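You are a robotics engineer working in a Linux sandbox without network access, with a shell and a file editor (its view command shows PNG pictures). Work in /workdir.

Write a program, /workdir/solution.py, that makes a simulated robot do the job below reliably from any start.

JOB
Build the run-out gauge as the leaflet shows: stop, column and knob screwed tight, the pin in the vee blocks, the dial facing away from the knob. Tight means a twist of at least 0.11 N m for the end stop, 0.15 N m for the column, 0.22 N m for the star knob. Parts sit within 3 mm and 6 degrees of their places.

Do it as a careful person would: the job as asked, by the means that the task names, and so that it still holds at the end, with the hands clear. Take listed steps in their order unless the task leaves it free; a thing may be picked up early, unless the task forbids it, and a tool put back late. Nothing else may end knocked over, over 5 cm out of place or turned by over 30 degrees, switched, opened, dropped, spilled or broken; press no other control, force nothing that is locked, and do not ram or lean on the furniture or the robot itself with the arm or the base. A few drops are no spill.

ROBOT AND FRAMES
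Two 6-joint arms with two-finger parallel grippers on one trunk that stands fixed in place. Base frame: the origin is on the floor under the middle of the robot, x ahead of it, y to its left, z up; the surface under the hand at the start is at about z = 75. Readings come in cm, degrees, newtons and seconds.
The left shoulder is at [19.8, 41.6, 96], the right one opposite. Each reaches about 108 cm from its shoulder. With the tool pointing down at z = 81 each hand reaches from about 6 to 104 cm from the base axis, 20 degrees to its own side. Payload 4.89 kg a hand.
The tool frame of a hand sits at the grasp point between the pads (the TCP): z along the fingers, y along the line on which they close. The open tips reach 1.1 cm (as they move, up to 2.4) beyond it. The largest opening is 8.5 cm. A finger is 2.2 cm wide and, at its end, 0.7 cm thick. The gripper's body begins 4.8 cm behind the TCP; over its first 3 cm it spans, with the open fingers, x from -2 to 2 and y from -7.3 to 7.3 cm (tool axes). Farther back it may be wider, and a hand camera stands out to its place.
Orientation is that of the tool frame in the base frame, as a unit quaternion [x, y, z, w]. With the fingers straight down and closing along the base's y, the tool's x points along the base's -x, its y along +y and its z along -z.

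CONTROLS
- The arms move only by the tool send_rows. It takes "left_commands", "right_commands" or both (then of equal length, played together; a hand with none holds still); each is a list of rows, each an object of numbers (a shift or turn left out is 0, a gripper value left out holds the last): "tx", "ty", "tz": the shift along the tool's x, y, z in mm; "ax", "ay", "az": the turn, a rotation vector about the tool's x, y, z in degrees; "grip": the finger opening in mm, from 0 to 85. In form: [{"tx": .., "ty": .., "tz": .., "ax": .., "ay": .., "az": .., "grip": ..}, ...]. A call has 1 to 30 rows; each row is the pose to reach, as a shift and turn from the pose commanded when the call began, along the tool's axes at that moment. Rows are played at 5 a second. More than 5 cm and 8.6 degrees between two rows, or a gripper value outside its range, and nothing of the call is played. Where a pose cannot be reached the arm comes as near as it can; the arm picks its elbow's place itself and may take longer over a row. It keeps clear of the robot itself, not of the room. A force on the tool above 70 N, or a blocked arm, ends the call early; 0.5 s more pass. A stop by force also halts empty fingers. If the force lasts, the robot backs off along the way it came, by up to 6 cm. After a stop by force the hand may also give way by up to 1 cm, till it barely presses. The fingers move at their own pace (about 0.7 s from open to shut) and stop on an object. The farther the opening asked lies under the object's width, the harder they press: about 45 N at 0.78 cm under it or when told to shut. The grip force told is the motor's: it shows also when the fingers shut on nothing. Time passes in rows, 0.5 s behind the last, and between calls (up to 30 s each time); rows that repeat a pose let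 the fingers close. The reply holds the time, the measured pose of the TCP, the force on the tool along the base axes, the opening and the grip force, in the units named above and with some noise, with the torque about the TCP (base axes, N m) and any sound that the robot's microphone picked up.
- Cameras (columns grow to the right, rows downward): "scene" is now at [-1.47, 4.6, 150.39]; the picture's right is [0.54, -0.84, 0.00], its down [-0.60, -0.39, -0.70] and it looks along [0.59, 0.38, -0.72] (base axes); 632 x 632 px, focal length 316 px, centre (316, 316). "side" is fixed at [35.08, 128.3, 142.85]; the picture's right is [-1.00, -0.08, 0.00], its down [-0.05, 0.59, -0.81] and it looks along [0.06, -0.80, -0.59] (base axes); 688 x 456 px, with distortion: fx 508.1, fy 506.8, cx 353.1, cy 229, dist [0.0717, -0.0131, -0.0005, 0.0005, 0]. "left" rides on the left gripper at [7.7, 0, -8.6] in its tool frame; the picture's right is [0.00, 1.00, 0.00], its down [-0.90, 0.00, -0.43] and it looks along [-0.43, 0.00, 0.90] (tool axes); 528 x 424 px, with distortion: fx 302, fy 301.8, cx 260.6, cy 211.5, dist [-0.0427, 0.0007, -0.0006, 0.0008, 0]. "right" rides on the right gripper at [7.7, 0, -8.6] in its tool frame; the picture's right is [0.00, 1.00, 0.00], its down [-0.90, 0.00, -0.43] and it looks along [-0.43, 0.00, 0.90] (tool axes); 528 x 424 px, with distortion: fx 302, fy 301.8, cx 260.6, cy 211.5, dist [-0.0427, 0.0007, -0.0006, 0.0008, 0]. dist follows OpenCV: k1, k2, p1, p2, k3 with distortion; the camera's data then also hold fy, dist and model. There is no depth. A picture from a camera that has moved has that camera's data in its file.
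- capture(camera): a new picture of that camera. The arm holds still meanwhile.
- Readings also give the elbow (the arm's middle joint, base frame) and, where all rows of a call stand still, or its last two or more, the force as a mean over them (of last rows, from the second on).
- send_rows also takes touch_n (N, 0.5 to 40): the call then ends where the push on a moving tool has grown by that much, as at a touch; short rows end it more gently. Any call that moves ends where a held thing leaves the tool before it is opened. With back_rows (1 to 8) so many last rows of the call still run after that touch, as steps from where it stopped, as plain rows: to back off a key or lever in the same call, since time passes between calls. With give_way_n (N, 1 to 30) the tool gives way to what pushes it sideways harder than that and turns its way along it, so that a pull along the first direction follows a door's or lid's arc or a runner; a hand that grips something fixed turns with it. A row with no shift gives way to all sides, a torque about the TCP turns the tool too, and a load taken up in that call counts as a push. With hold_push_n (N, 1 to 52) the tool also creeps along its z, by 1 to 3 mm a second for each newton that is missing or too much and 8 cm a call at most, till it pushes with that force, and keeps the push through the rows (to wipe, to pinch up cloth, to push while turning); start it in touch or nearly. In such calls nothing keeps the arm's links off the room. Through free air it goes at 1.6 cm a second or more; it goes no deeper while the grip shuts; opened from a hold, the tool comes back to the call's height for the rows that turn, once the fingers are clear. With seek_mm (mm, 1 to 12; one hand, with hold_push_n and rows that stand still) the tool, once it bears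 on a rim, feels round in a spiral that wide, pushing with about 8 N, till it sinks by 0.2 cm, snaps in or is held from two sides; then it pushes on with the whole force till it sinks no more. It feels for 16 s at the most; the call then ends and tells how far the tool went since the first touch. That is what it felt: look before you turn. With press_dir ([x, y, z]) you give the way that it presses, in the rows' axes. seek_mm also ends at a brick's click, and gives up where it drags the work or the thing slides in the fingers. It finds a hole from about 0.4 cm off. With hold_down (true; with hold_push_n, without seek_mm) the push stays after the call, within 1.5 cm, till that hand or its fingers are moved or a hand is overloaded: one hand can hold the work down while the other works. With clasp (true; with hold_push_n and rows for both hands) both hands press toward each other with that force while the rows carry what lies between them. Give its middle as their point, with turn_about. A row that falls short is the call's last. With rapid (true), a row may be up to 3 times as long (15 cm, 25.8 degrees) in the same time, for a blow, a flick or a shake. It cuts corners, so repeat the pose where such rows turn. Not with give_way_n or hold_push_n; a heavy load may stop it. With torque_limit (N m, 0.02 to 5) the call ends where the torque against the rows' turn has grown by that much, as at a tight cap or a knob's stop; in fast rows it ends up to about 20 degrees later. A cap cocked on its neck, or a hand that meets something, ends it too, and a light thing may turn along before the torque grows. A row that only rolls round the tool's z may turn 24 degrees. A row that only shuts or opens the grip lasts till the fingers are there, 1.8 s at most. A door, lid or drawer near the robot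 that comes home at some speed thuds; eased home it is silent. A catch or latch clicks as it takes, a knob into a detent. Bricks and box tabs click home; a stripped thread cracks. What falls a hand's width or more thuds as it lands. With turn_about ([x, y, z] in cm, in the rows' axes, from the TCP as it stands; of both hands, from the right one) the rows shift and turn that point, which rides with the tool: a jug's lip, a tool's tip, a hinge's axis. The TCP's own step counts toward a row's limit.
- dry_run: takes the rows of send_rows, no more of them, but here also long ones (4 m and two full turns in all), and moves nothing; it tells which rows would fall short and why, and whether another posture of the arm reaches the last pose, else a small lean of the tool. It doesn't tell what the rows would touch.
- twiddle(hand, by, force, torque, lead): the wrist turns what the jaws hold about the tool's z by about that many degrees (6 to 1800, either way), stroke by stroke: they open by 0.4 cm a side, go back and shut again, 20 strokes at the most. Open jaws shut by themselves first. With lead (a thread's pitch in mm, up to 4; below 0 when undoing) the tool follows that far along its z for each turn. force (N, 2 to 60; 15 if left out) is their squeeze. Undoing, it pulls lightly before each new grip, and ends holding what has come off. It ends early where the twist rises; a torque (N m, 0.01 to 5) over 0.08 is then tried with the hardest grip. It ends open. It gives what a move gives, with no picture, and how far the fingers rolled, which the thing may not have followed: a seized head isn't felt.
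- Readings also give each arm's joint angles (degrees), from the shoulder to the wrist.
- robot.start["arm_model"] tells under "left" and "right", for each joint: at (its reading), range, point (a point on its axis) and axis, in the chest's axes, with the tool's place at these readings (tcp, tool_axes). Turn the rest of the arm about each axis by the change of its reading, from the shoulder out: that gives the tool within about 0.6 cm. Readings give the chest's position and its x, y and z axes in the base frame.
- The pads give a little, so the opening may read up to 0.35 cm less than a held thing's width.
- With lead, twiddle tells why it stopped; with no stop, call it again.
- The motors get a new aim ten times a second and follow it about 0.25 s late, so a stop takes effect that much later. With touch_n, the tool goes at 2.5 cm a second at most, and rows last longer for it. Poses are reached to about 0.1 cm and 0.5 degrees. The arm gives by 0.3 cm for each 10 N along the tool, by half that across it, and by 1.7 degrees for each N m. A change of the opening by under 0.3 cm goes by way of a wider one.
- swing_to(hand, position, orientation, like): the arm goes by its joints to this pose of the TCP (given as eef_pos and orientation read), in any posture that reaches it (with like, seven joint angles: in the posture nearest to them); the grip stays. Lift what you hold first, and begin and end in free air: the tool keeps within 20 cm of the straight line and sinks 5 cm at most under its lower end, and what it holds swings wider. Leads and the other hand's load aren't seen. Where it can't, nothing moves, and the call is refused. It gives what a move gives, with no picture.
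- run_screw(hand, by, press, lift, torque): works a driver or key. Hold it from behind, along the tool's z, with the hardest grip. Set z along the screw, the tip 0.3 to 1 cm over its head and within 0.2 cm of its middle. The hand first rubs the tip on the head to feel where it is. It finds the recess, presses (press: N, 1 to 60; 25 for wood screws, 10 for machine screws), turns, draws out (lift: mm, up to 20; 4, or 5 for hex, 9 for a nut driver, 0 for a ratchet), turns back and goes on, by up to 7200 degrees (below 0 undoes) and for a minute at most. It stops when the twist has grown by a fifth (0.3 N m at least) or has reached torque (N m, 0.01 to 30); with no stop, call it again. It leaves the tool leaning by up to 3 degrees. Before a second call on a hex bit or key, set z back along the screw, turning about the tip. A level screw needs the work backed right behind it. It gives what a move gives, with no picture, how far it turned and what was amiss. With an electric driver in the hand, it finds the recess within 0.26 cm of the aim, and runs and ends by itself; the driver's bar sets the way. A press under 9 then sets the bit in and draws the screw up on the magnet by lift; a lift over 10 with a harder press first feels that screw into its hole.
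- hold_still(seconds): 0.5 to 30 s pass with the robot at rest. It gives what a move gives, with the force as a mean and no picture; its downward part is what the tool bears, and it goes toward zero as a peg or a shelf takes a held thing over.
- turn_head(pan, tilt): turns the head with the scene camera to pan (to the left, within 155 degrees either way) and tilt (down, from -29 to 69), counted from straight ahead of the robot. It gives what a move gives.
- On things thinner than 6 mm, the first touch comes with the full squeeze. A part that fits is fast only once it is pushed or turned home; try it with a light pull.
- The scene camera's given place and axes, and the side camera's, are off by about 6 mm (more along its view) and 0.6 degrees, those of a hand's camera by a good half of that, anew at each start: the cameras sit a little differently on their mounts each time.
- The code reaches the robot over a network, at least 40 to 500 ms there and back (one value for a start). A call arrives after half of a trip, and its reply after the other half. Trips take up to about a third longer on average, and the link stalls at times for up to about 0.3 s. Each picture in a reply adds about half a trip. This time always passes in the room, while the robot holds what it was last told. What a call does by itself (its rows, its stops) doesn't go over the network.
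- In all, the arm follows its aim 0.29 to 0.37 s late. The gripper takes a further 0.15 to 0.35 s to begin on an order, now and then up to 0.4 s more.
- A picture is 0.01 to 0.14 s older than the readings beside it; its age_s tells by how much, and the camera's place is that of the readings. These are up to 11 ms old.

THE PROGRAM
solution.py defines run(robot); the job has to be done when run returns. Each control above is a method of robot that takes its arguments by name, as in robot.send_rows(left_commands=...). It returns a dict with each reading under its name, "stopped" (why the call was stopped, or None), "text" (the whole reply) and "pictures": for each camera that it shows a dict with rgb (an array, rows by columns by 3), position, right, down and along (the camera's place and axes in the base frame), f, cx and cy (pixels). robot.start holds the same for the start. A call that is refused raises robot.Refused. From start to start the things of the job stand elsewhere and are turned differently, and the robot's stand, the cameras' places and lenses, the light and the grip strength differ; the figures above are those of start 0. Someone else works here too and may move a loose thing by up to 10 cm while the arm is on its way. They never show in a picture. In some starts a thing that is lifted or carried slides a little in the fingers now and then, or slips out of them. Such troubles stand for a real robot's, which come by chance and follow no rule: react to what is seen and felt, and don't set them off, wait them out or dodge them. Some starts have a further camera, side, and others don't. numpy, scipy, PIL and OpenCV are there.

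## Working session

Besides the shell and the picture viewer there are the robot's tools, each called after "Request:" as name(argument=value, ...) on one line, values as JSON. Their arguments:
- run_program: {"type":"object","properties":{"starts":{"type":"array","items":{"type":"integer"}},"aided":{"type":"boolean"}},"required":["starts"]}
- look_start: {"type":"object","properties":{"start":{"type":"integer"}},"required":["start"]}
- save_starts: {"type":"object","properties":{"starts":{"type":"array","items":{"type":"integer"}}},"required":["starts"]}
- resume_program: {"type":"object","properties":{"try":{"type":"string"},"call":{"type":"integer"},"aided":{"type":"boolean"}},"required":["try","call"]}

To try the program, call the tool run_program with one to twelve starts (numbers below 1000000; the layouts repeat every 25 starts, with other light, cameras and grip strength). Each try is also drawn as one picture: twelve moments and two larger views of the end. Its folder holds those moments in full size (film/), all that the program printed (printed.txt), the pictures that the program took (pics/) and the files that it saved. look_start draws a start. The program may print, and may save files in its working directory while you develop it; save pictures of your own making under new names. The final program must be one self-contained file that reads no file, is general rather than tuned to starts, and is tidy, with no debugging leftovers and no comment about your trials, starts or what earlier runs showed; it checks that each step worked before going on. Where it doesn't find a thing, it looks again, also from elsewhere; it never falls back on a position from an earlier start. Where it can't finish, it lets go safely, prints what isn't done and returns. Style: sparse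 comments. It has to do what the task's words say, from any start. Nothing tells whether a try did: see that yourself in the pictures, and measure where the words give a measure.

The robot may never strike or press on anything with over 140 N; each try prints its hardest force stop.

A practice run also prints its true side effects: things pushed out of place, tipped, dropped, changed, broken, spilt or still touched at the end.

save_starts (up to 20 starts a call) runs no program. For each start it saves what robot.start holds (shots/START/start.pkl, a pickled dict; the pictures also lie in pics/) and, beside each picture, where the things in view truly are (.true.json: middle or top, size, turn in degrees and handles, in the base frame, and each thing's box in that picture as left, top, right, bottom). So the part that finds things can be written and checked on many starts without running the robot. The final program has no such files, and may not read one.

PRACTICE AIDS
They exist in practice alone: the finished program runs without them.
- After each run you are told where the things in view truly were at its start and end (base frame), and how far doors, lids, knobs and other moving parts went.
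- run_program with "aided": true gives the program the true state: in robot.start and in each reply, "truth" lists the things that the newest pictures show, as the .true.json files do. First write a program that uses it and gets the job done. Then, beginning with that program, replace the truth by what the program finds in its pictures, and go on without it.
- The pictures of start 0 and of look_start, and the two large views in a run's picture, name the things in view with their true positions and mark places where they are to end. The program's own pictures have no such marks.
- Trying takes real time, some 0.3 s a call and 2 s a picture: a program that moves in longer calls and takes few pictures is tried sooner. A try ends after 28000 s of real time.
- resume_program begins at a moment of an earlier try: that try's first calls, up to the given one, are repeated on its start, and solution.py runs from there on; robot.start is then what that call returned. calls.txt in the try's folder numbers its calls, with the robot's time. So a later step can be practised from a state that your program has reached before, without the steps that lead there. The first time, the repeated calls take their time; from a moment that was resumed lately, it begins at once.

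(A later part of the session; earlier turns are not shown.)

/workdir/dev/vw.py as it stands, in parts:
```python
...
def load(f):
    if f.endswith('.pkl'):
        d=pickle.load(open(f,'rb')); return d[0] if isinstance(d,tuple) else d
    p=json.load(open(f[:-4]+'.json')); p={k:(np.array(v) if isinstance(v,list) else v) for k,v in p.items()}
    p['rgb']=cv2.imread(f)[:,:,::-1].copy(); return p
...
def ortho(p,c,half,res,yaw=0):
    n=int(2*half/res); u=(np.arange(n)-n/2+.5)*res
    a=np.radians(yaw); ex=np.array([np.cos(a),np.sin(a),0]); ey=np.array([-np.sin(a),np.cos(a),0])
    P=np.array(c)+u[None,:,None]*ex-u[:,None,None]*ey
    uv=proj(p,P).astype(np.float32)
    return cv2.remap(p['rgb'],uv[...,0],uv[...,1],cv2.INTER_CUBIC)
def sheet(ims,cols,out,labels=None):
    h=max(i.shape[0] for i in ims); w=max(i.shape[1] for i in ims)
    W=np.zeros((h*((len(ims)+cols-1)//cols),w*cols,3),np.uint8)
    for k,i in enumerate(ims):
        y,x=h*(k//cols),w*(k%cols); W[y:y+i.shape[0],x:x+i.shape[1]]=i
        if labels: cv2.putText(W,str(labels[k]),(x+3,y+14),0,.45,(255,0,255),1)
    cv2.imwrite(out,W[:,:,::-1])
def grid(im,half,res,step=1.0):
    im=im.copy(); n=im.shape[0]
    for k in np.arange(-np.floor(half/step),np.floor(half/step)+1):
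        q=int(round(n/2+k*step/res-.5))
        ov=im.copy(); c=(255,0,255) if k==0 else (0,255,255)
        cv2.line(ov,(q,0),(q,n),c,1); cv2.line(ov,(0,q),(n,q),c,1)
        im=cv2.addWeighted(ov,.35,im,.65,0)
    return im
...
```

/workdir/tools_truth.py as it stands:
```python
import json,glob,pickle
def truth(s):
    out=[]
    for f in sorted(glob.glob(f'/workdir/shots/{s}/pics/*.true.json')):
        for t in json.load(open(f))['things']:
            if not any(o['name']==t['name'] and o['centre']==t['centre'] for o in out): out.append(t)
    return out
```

```bash
cd /workdir && cat plot_layouts.py; ls pics shots/0 shots/0/pics; python -c "
from tools_truth import *
for t in truth(0): print(t)
import pickle
s=pickle.load(open('shots/0/start.pkl','rb'))
print({k:(v if k not in('pictures','text') else '..') for k,v in s.items()})
"; cat runs/009_start5/calls.txt | head -50
```

```text
from tools_truth import *
import numpy as np, cv2
col={'gauge base':(80,120,60),'vee block':(0,0,0),'setting pin':(150,150,150),'guide rod':(255,0,255),'thick spacer':(255,0,0),'thin spacer':(0,0,255),'gauge arm':(0,200,230),'washer':(200,200,0),'stem bush':(0,120,160),'dial indicator':(200,100,200),'end stop':(0,160,255),'column':(100,100,100),'star knob':(50,0,80),'parts holder':(80,150,200),'leaflet':(200,200,200)}
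S=3.0
W=np.full((5*360,5*400,3),255,np.uint8)
for s in range(25):
    T=truth(s)
    ox,oy=(s%5)*400,(s//5)*360
    P=lambda x,y:(int(ox+260-y*2.4),int(oy+330-x*2.4))
    cv2.rectangle(W,(ox,oy),(ox+400,oy+360),(0,0,0))
    cv2.putText(W,str(s),(ox+5,oy+20),0,.7,(0,0,0))
    for y in(42,-42): cv2.circle(W,P(6,y),18,(255,150,0),2)
    for t in T:
        c=col.get(t['name'],(0,255,0))
        sx,sy,sz=t['size']
        if t['tilt']==90: sy=sz
        a=np.radians(t['yaw']);R=np.array([[np.cos(a),-np.sin(a)],[np.sin(a),np.cos(a)]])
        pts=[P(*(np.array(t['centre'][:2])+R@np.array([i*sx/2,j*sy/2]))) for i,j in((1,1),(1,-1),(-1,-1),(-1,1))]
        cv2.fillPoly(W,[np.array(pts)],c)
    names=[t['name'] for t in T]
    print(s,[n for n in col if n not in names],[n for n in names if n not in col],names.count('vee block'), set((t['name'],t['tilt']) for t in T if t['tilt']), set(t['foot_top_z'][0] for t in T))
cv2.imwrite('pics/layouts.png',W)
pics:
a.png
b.png
l0.png
l1.png
layouts.png
m.png

shots/0:
pics
start.pkl

shots/0/pics:
000_left.json
000_left.png
000_left.true.json
000_right.json
000_right.png
000_right.true.json
000_scene.json
000_scene.png
000_scene.true.json
000_side.json
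000_side.png
000_side.true.json
{'name': 'gauge base', 'centre': [46.0, 48.6, 76.8], 'size': [15.0, 17.0, 3.7], 'yaw': 65.0, 'tilt': 0, 'foot_top_z': [75.0, 78.7], 'box': [-14, 240, 60, 343]}
{'name': 'vee block', 'centre': [35.5, 67.7, 77.1], 'size': [1.0, 3.6, 4.2], 'yaw': 8.0, 'tilt': 0, 'foot_top_z': [75.0, 79.2], 'box': [78, 229, 117, 253]}
{'name': 'vee block', 'centre': [25.9, 65.8, 77.1], 'size': [1.0, 3.6, 4.2], 'yaw': 16.0, 'tilt': 0, 'foot_top_z': [75.0, 79.2], 'box': [44, 165, 88, 189]}
{'name': 'setting pin', 'centre': [40.2, 76.3, 75.6], 'size': [1.2, 1.2, 4.8], 'yaw': 8.0, 'tilt': 90, 'foot_top_z': [75.0, 76.2], 'box': [161, 256, 180, 265]}
{'name': 'guide rod', 'centre': [51.8, 28.9, 79.6], 'size': [1.2, 1.2, 8.5], 'yaw': -79.0, 'tilt': 0, 'foot_top_z': [75.4, 83.9]}
{'name': 'thick spacer', 'centre': [29.5, 52.4, 75.7], 'size': [2.5, 2.4, 1.4], 'yaw': 40.0, 'tilt': 0, 'foot_top_z': [75.0, 76.4], 'box': [-14, 189, 3, 209]}
{'name': 'thin spacer', 'centre': [61.1, 11.8, 75.5], 'size': [2.5, 2.4, 1.0], 'yaw': -73.0, 'tilt': 0, 'foot_top_z': [75.0, 76.0]}
{'name': 'gauge arm', 'centre': [53.5, 76.4, 75.6], 'size': [3.0, 14.0, 1.2], 'yaw': 150.0, 'tilt': 0, 'foot_top_z': [75.0, 76.2], 'box': [153, 308, 216, 345]}
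{'name': 'washer', 'centre': [52.7, 24.2, 80.4], 'size': [2.6, 2.5, 0.4], 'yaw': -79.0, 'tilt': 0, 'foot_top_z': [80.2, 80.6]}
{'name': 'stem bush', 'centre': [68.5, 9.0, 76.0], 'size': [2.2, 2.2, 2.0], 'yaw': 22.0, 'tilt': 0, 'foot_top_z': [75.0, 77.0]}
{'name': 'dial indicator', 'centre': [47.9, 8.0, 75.8], 'size': [4.4, 1.6, 9.1], 'yaw': -77.0, 'tilt': 90, 'foot_top_z': [75.0, 76.6]}
{'name': 'end stop', 'centre': [31.0, 68.9, 77.1], 'size': [2.0, 2.0, 4.2], 'yaw': 72.0, 'tilt': 0, 'foot_top_z': [75.0, 79.2], 'box': [85, 199, 112, 225]}
{'name': 'column', 'centre': [30.8, 31.6, 79.1], 'size': [2.4, 2.8, 8.3], 'yaw': 16.0, 'tilt': 0, 'foot_top_z': [75.0, 83.3]}
{'name': 'star knob', 'centre': [42.8, 30.2, 76.3], 'size': [3.6, 3.6, 2.7], 'yaw': -166.0, 'tilt': 0, 'foot_top_z': [75.0, 77.7]}
{'name': 'parts holder', 'centre': [52.8, 23.5, 77.6], 'size': [17.0, 5.6, 5.2], 'yaw': -79.0, 'tilt': 0, 'foot_top_z': [75.0, 80.2]}
{'stopped': None, 'text': '..', 't': 0.0, 'left_eef_pos': [20.77, 91.54, 105.19], 'left_orientation': [0.0, 1.0, 0.0, 0.0], 'left_ft_force': [-0.3, 1.1, -0.3], 'left_moment': [0.03, 0.0, -0.02], 'left_finger_gap': 8.51, 'left_gripper_force': 0.0, 'left_joint angles': [-88.4, 2.4, 0.0, 100.9, 103.4, 90.0, -88.4], 'left_elbow': [6.45, 43.73, 138.48], 'right_eef_pos': [56.06, 0.18, 106.38], 'right_orientation': [0.0, 1.0, 0.0, 0.001], 'right_ft_force': [0.0, 0.6, -0.7], 'right_moment': [0.01, 0.03, -0.02], 'right_finger_gap': 8.53, 'right_gripper_force': 0.1, 'right_joint angles': [28.3, 20.9, 0.0, 76.6, 97.6, 90.0, 28.3], 'right_elbow': [18.9, -34.12, 135.65], 'chest position': [0.0, 0.01, 96.01], 'chest axes': [[1.0, 0.0, 0.0], [0.0, 1.0, 0.0], [0.0, 0.0, 1.0]], 'head pan, tilt': [32.8, 45.7], 'pictures': '..', 'arm_model': {'left': {'at': [-88.42, 2.43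, 0.0, 100.93, 103.36, 90.0, -88.43], 'range': [[-170.0, 170.0], [-95.0, 112.0], [0.0, 0.0], [2.0, 164.0], [-66.0, 273.0], [-170.0, 170.0], [-175.0, 175.0]], 'point': [[6.0, 42.0, 0.0], [19.8, 41.62, 0.0], [19.8, 41.62, 0.0], [6.75, 43.78, 42.46], [7.8, 81.91, 33.41], [20.5, 81.56, 33.4], [20.77, 91.55, 23.41]], 'axis': [[0.0, 0.0, -1.0], [-0.9996, 0.0275, 0.0], [0.0, 0.0, 0.0], [-0.9996, 0.0275, 0.0], [0.9996, -0.0275, 0.0], [0.0275, 0.9996, 0.0001], [0.0, -0.0001, 1.0]], 'slides': [False, False, False, False, False, False, False], 'tcp': [20.77, 91.55, 9.2], 'tool_axes': [[-1.0, 0.0001, 0.0], [0.0001, 1.0, 0.0001], [0.0, 0.0001, -1.0]]}, 'right': {'at': [28.31, 20.95, 0.0, 76.58, 97.57, 90.01, 28.29], 'range': [[-170.0, 170.0], [-95.0, 112.0], [0.0, 0.0], [2.0, 164.0], [-66.0, 273.0], [-170.0, 170.0], [-175.0, 175.0]], 'point': [[6.0, -42.0, 0.0], [-0.54, -29.85, 0.0], [-0.54, -29.85, 0.0], [19.04, -34.18, 39.69], [53.26, -15.75, 34.56], [47.24, -4.57, 34.56], [56.05, 0.18, 24.57]], 'axis': [[0.0, 0.0, 1.0], [-0.4742, 0.8804, 0.0], [0.0, 0.0, 0.0], [-0.4742, 0.8804, 0.0], [0.4742, -0.8804, 0.0], [-0.8804, -0.4742, -0.0009], [0.0009, 0.0002, -1.0]], 'slides': [False, False, False, False, False, False, False], 'tcp': [56.06, 0.18, 10.37], 'tool_axes': [[-1.0, -0.0003, -0.0009], [-0.0003, 1.0, 0.0002], [0.0009, 0.0002, -1.0]]}}}
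1 2.4 s send_rows
2 4.8 s send_rows
3 5.9 s hold_still
4 5.9 s capture
5 9.2 s send_rows
6 10.3 s hold_still
7 10.3 s capture
8 13.0 s send_rows
9 14.0 s hold_still
10 14.2 s capture
11 21.1 s send_rows
12 22.2 s send_rows
13 23.3 s hold_still
14 23.4 s capture
15 24.6 s send_rows
16 25.7 s hold_still
17 25.8 s capture
18 27.9 s send_rows
19 28.9 s hold_still
20 29.0 s capture
21 32.9 s send_rows
22 34.0 s hold_still
23 34.0 s capture
24 37.0 s send_rows
25 38.1 s hold_still
26 38.2 s capture
27 39.8 s send_rows
28 42.7 s send_rows
29 43.9 s send_rows
30 44.9 s hold_still
31 45.0 s capture
32 48.2 s send_rows
33 49.3 s hold_still
34 49.5 s capture
35 50.5 s send_rows
36 52.4 s send_rows
37 53.4 s send_rows
38 54.5 s send_rows
39 55.7 s send_rows
40 56.8 s send_rows
41 58.5 s send_rows
42 60.1 s send_rows
43 61.2 s hold_still
44 61.2 s capture
45 62.9 s send_rows
46 64.0 s send_rows
47 65.2 s send_rows
48 66.3 s send_rows
49 67.4 s send_rows
50 68.5 s hold_still
```

View /workdir/start0/pics/000_scene.png

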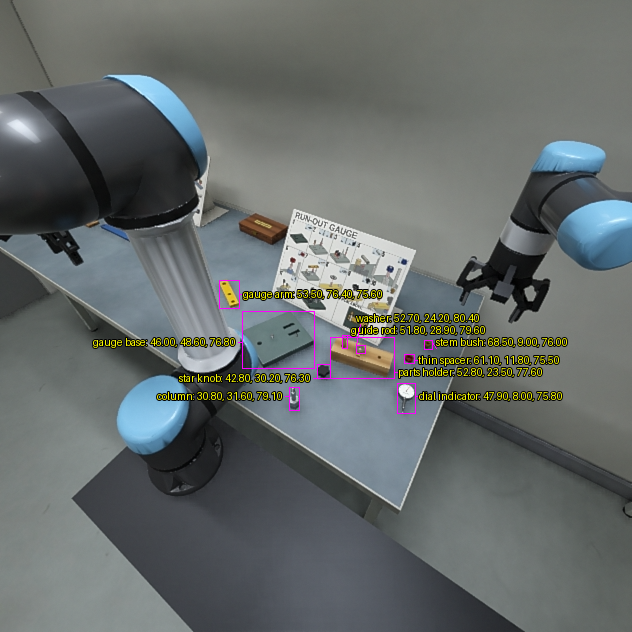

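View /workdir/pics/layouts.png

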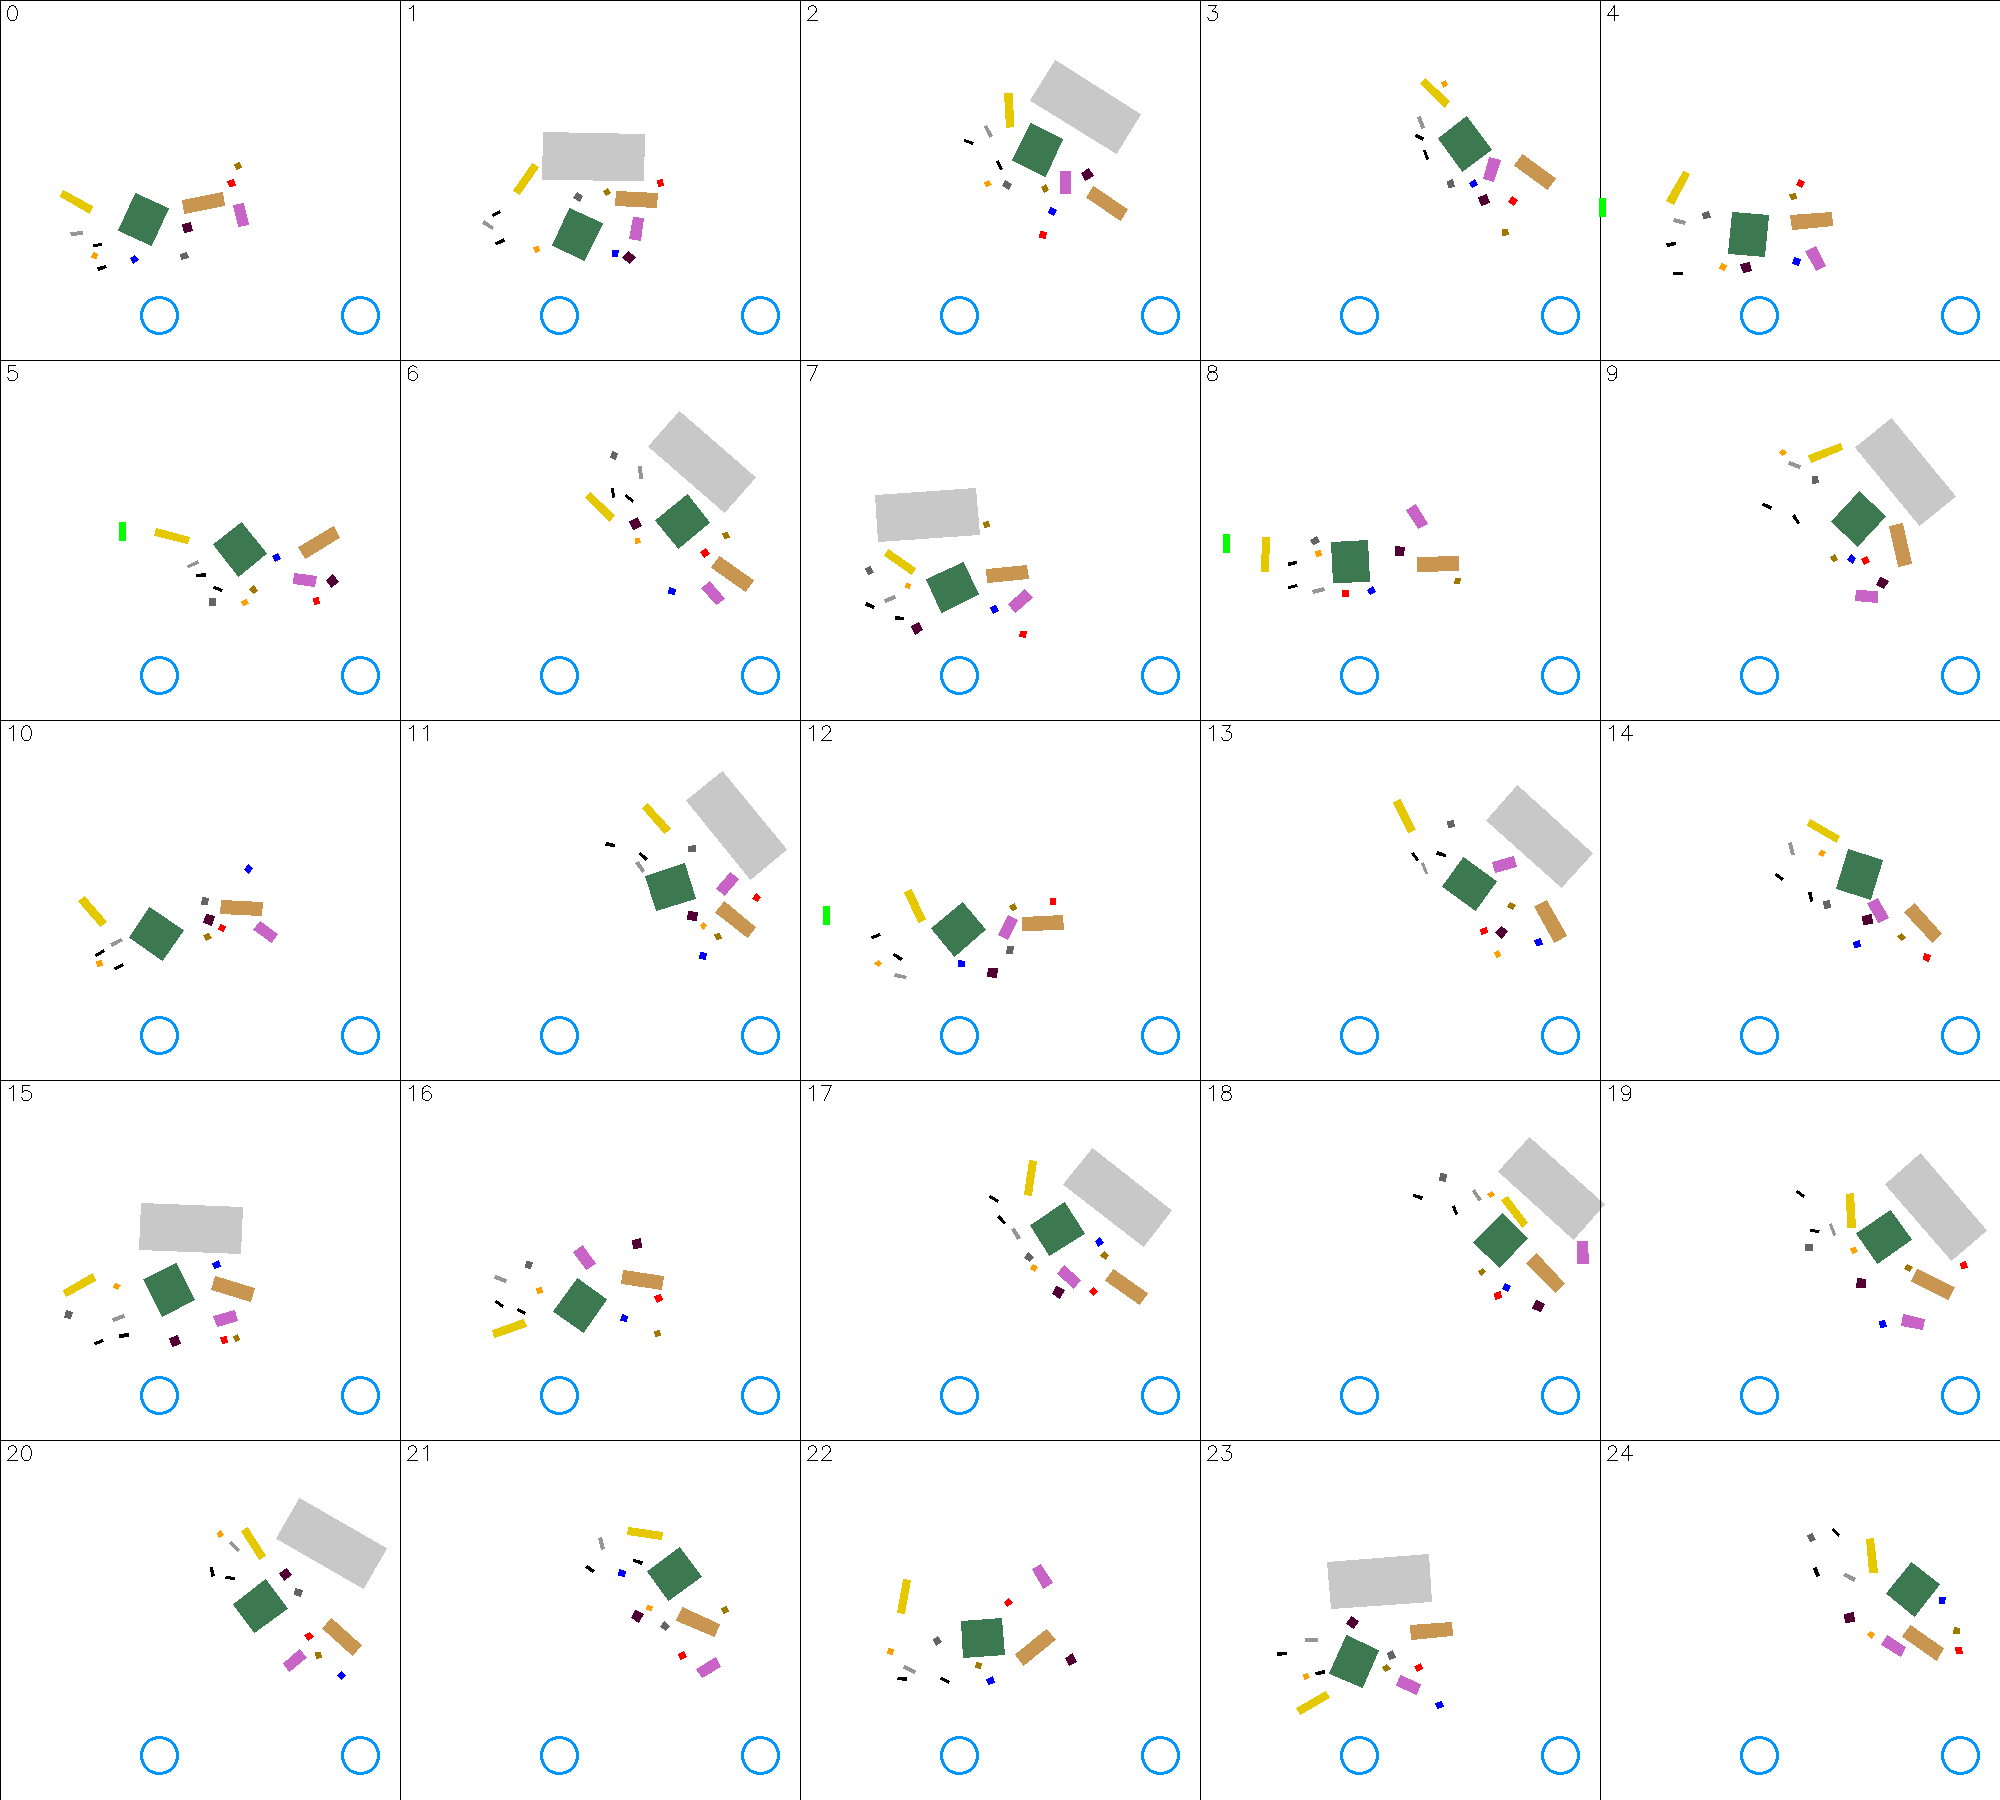

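```bash
cd /workdir && python -c "
import sys; sys.path.insert(0,'dev')
from vw import *
from tools_truth import *
ims=[]
for s in range(25):
    d=pickle.load(open(f'shots/{s}/start.pkl','rb')); p=d['pictures']['scene']
    ims.append(cv2.resize(p['rgb'],(400,400),interpolation=cv2.INTER_AREA))
    b=[t for t in truth(s) if t['name']=='gauge base'][0]
    print(s,p['rgb'].shape,round(p['f']),d['head pan, tilt'],d['left_eef_pos'],d['right_eef_pos'],b['centre'][:2],b['yaw'],round(np.degrees(np.arctan2(b['centre'][1],b['centre'][0]))),list(d['pictures']))
sheet(ims,5,'pics/a.png',list(range(25)))
"
```

```text
0 (632, 632, 3) 316 [32.8, 45.7] [20.77, 91.54, 105.19] [56.06, 0.18, 106.38] [46.0, 48.6] 65.0 47 ['scene', 'right', 'left', 'side']
1 (632, 632, 3) 290 [30.5, 53.8] [43.15, 50.45, 104.28] [47.13, 5.4, 101.31] [39.7, 34.5] -115.0 41 ['scene', 'right', 'left', 'side']
2 (632, 632, 3) 326 [4.8, 43.9] [55.01, 36.86, 104.59] [54.73, -12.06, 103.84] [75.0, 9.2] 65.0 7 ['scene', 'right', 'left', 'side']
3 (632, 632, 3) 290 [-5.6, 53.3] [60.27, 23.25, 106.94] [56.07, -22.74, 108.63] [77.5, -2.0] 127.0 -1 ['scene', 'right', 'left', 'side']
4 (632, 632, 3) 241 [34.8, 46.7] [20.59, 92.7, 104.55] [56.03, 0.48, 108.57] [39.7, 46.4] -95.0 49 ['scene', 'right', 'left', 'side']
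5 (632, 632, 3) 260 [0.4, 54.8] [64.07, 31.71, 100.34] [54.42, -13.43, 109.8] [58.6, 8.3] -51.0 8 ['scene', 'right', 'left', 'side']
6 (632, 632, 3) 258 [-4.9, 49.8] [56.95, 22.42, 104.75] [64.78, -34.38, 101.47] [70.2, -9.4] -141.0 -8 ['scene', 'right', 'left', 'side']
7 (632, 632, 3) 241 [40.9, 53.6] [39.19, 44.71, 107.27] [38.49, 4.99, 109.17] [42.8, 44.7] -155.0 46 ['scene', 'right', 'left', 'side']
8 (632, 632, 3) 277 [32.5, 50.7] [31.39, 78.63, 101.44] [47.39, 1.99, 110.51] [53.5, 45.6] 93.0 40 ['scene', 'right', 'left', 'side']
9 (632, 632, 3) 296 [4.4, 56.1] [50.83, 36.77, 110.03] [60.0, -16.54, 102.53] [71.3, 0.6] 46.0 0 ['scene', 'right', 'left', 'side']
10 (632, 632, 3) 271 [27.2, 51.4] [39.56, 47.59, 107.24] [47.44, 0.36, 110.32] [48.2, 43.3] 146.0 42 ['scene', 'right', 'left', 'side']
11 (632, 632, 3) 282 [-3.0, 51.9] [55.55, 7.48, 104.21] [60.71, -49.11, 101.08] [67.8, -4.3] -162.0 -4 ['scene', 'right', 'left', 'side']
12 (632, 632, 3) 319 [30.4, 58.0] [34.91, 90.1, 100.01] [55.88, 3.82, 106.65] [50.3, 42.4] 40.0 40 ['scene', 'right', 'left', 'side']
13 (632, 632, 3) 270 [-3.4, 50.1] [61.68, 19.76, 104.41] [67.78, -36.75, 100.14] [69.1, -4.0] -36.0 -3 ['scene', 'right', 'left', 'side']
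14 (632, 632, 3) 294 [0.9, 45.0] [61.17, 32.88, 107.38] [56.99, -29.93, 101.84] [73.0, 0.2] 72.0 0 ['scene', 'right', 'left', 'side']
15 (632, 632, 3) 306 [44.5, 58.5] [20.68, 92.23, 108.2] [56.06, 0.83, 100.3] [50.1, 37.8] 117.0 37 ['scene', 'right', 'left', 'side']
16 (632, 632, 3) 303 [34.1, 55.2] [37.58, 47.65, 100.57] [46.61, 8.71, 104.01] [43.5, 33.3] -125.0 37 ['scene', 'right', 'left', 'side']
17 (632, 632, 3) 308 [2.3, 47.4] [60.84, 28.53, 103.39] [62.53, -25.79, 110.35] [75.4, 1.2] -147.0 1 ['scene', 'right', 'left', 'side']
18 (632, 632, 3) 258 [-18.9, 43.5] [61.49, 15.34, 99.44] [65.11, -33.35, 106.6] [70.7, -17.0] -135.0 -14 ['scene', 'right', 'left', 'side']
19 (632, 632, 3) 301 [-7.5, 51.1] [52.63, 19.22, 106.15] [65.69, -44.62, 102.8] [72.2, -10.0] -145.0 -8 ['scene', 'right', 'left', 'side']
20 (632, 632, 3) 317 [-10.0, 57.0] [54.54, 12.91, 110.3] [59.22, -38.06, 108.99] [68.2, -0.1] -143.0 0 ['scene', 'right', 'left', 'side']
21 (632, 632, 3) 246 [2.8, 50.0] [50.87, 23.52, 108.97] [50.88, -23.49, 107.72] [81.7, -5.9] -143.0 -4 ['scene', 'right', 'left', 'side']
22 (632, 632, 3) 328 [26.9, 52.4] [37.34, 52.81, 109.19] [56.07, 0.53, 109.59] [55.0, 32.2] 4.0 30 ['scene', 'right', 'left', 'side']
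23 (632, 632, 3) 248 [36.7, 56.1] [31.07, 78.29, 108.73] [46.74, 7.85, 101.82] [45.1, 44.1] 66.0 44 ['scene', 'right', 'left', 'side']
24 (632, 632, 3) 298 [-12.3, 47.6] [47.24, 4.37, 110.4] [52.8, -38.87, 99.99] [75.3, -22.1] 51.0 -16 ['scene', 'right', 'left', 'side']
```

View /workdir/pics/a.png

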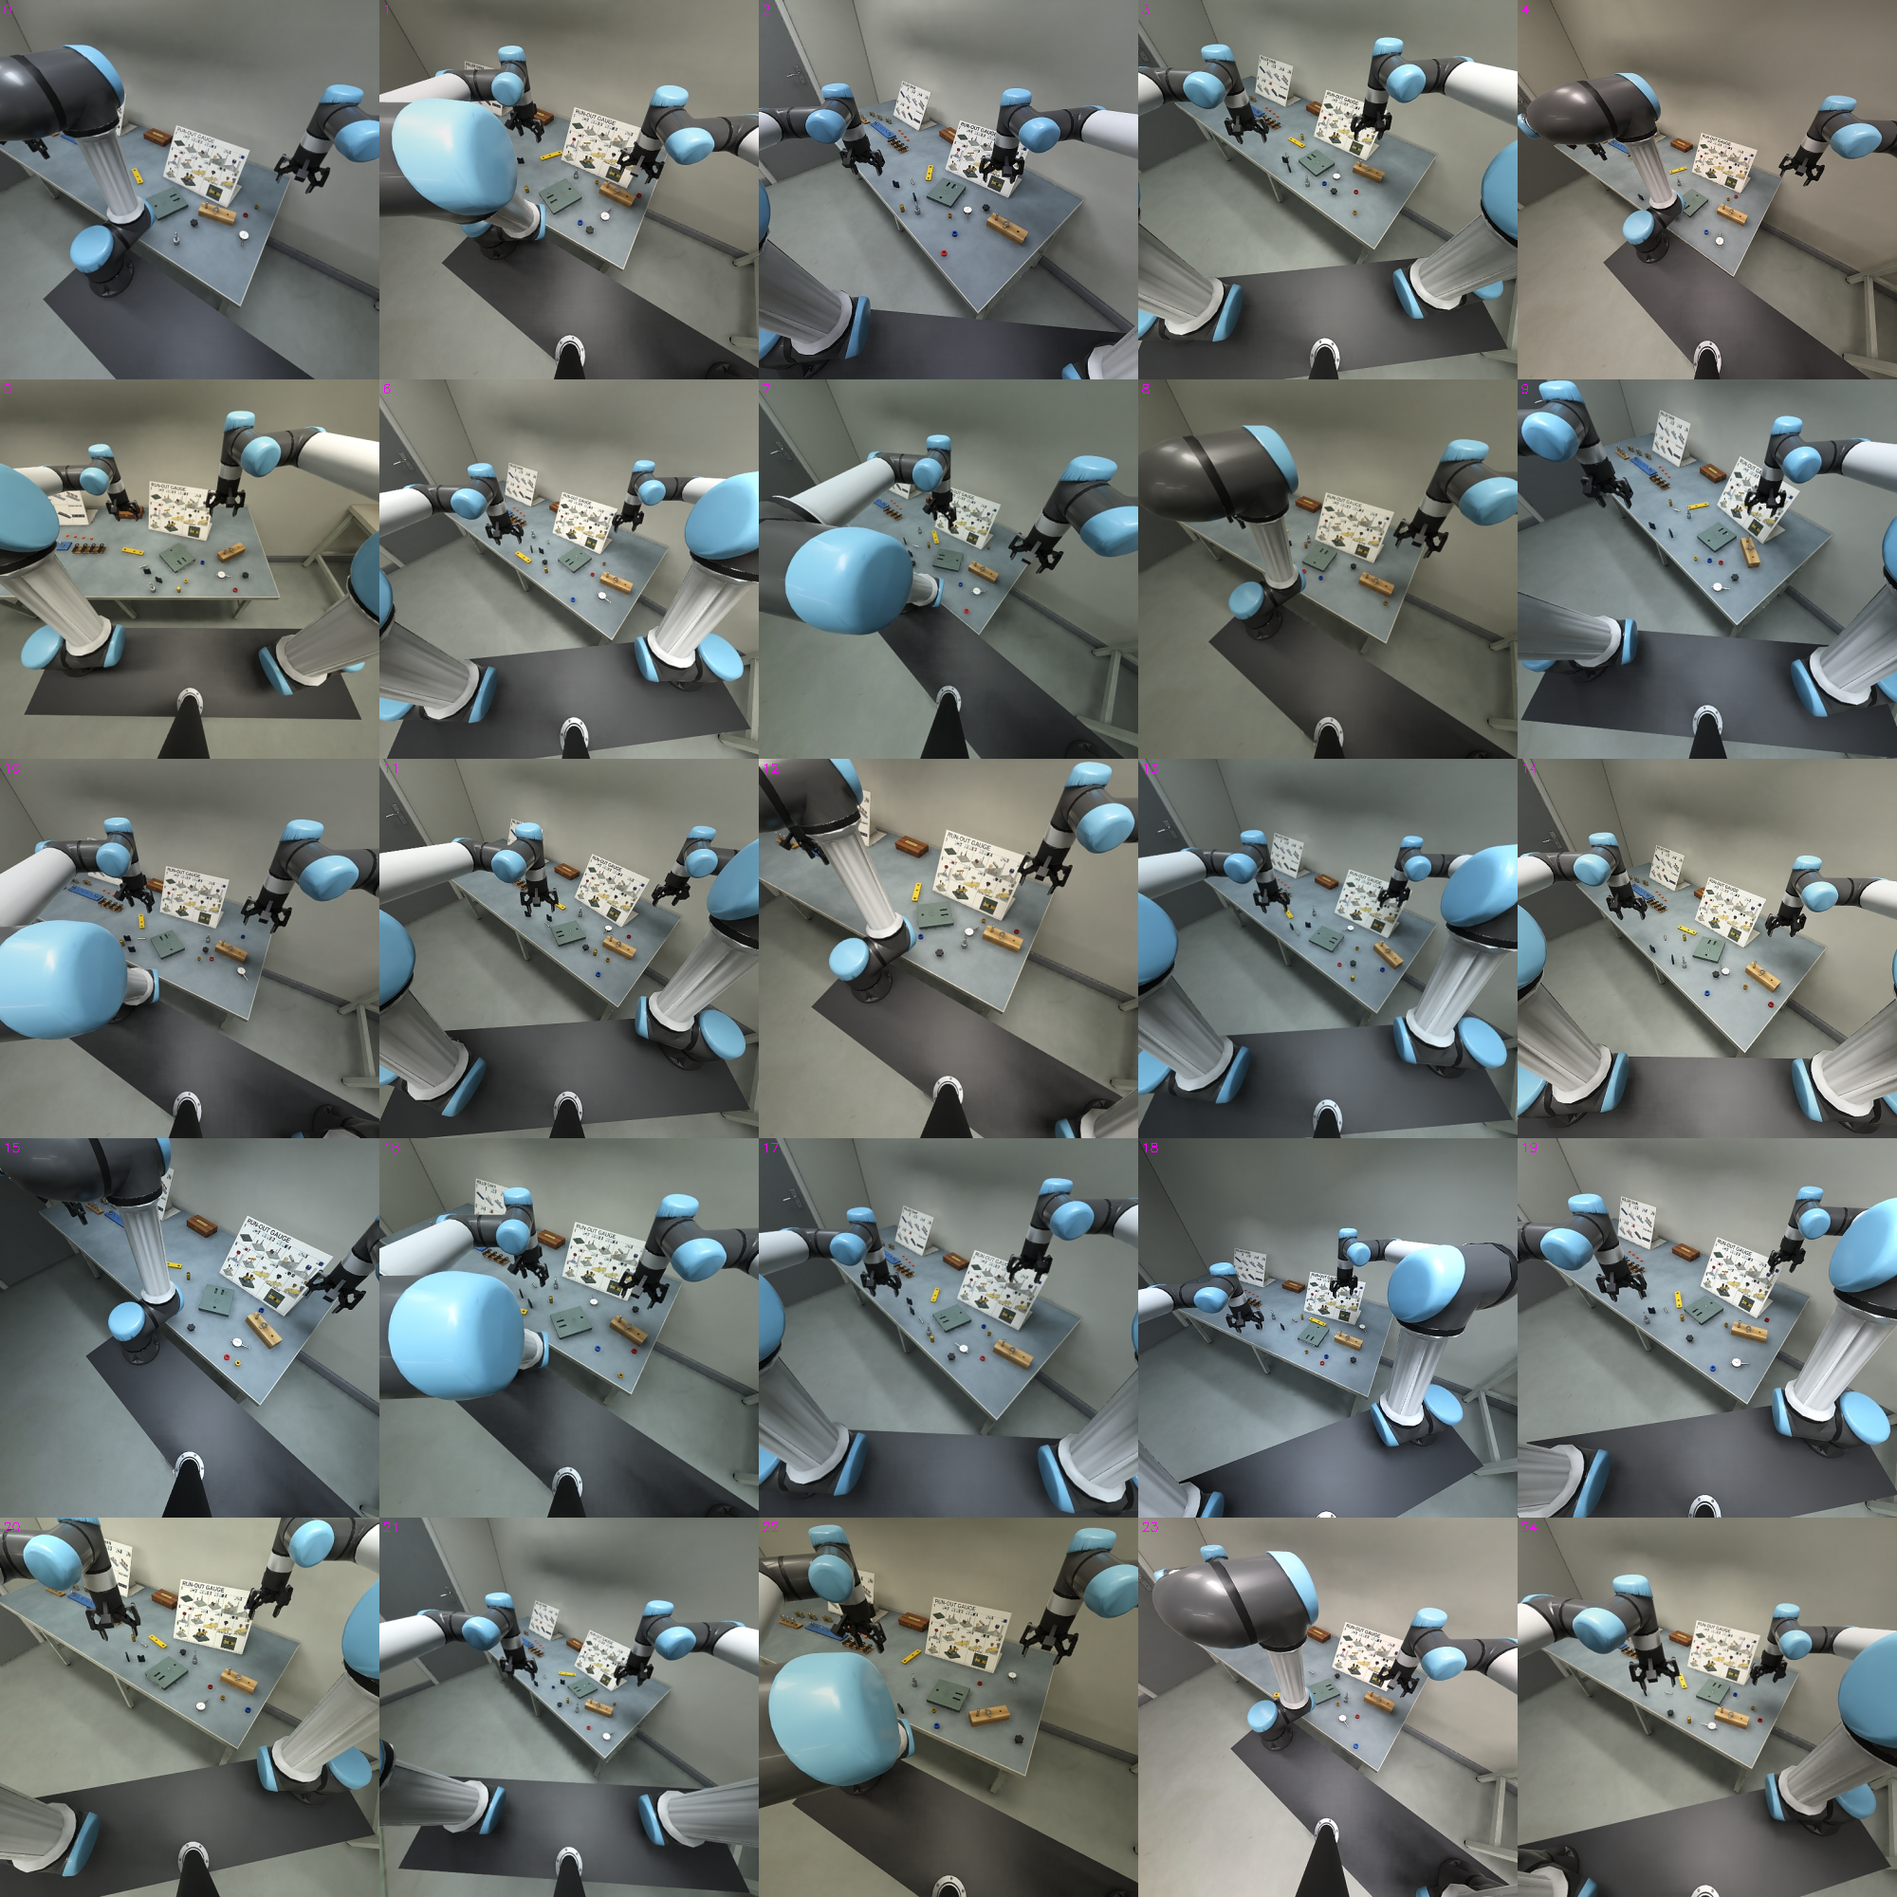

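```bash
cd /workdir && ls runs/005_start5 runs/007_start5 runs/009_start5 | head -120 | tr '\n' ' '; python -c "
import sys; sys.path.insert(0,'dev')
from vw import *
d=pickle.load(open('shots/5/start.pkl','rb')); p=d['pictures']['scene']
a=grid(ortho(p,[10,0,79.75],70,.2,-90),70,.2,10)
d=pickle.load(open('shots/15/start.pkl','rb')); p=d['pictures']['scene']
b=grid(ortho(p,[10,30,79.75],70,.2,-90),70,.2,10)
sheet([a,b],2,'pics/a.png')
fs=sorted(glob.glob('runs/00[789]_start5/over_*.pkl'))+sorted(glob.glob('runs/009_start5/end_*.pkl'))[:3]
sheet([np.ascontiguousarray(load(f)['rgb'][::-1,::-1]) for f in fs],4,'pics/b.png',[f[5:] for f in fs])
"
```

```text
runs/005_start5: calls.txt column0.pkl column1.pkl dial_indicator0.pkl dial_indicator1.pkl end_stop0.pkl end_stop1.pkl film film.png gauge_arm0.pkl gauge_arm1.pkl gauge_base0.pkl gauge_base1.pkl gauge_base2.pkl parts_holder0.pkl parts_holder1.pkl pics printed.txt setting_pin0.pkl setting_pin1.pkl solution.py star_knob0.pkl star_knob1.pkl stem_bush0.pkl stem_bush1.pkl thick_spacer0.pkl thick_spacer1.pkl thin_spacer0.pkl thin_spacer1.pkl vee_block0.pkl vee_block1.pkl washer0.pkl washer1.pkl  runs/007_start5: calleft0.pkl calleft1.pkl calleft2.pkl calleft3.pkl calleft4.pkl calleft5.pkl calleft6.pkl calleft7.pkl calls.txt end_stop.pkl film film.png fit_end_stop.png held_stop.pkl over_stop.pkl pics printed.txt seek_stop.pkl solution.py state.pkl  runs/009_start5: calls.txt dial.pkl end_arm.pkl end_bush.pkl end_knob.pkl end_pin.pkl end_thic.pkl end_thin.pkl end_washer.pkl film film.png fit_dial_indicator.png fit_gauge_arm.png fit_setting_pin.png fit_star_knob.png fit_stem_bush.png fit_thick_spacer.png fit_thin_spacer.png fit_washer.png held_arm.pkl held_bush.pkl held_knob.pkl held_pin.pkl held_thic.pkl held_thin.pkl held_washer.pkl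 over_arm.pkl over_bush.pkl over_knob.pkl over_pin.pkl over_thic.pkl over_thin.pkl over_washer.pkl pics printed.txt solution.py 
```

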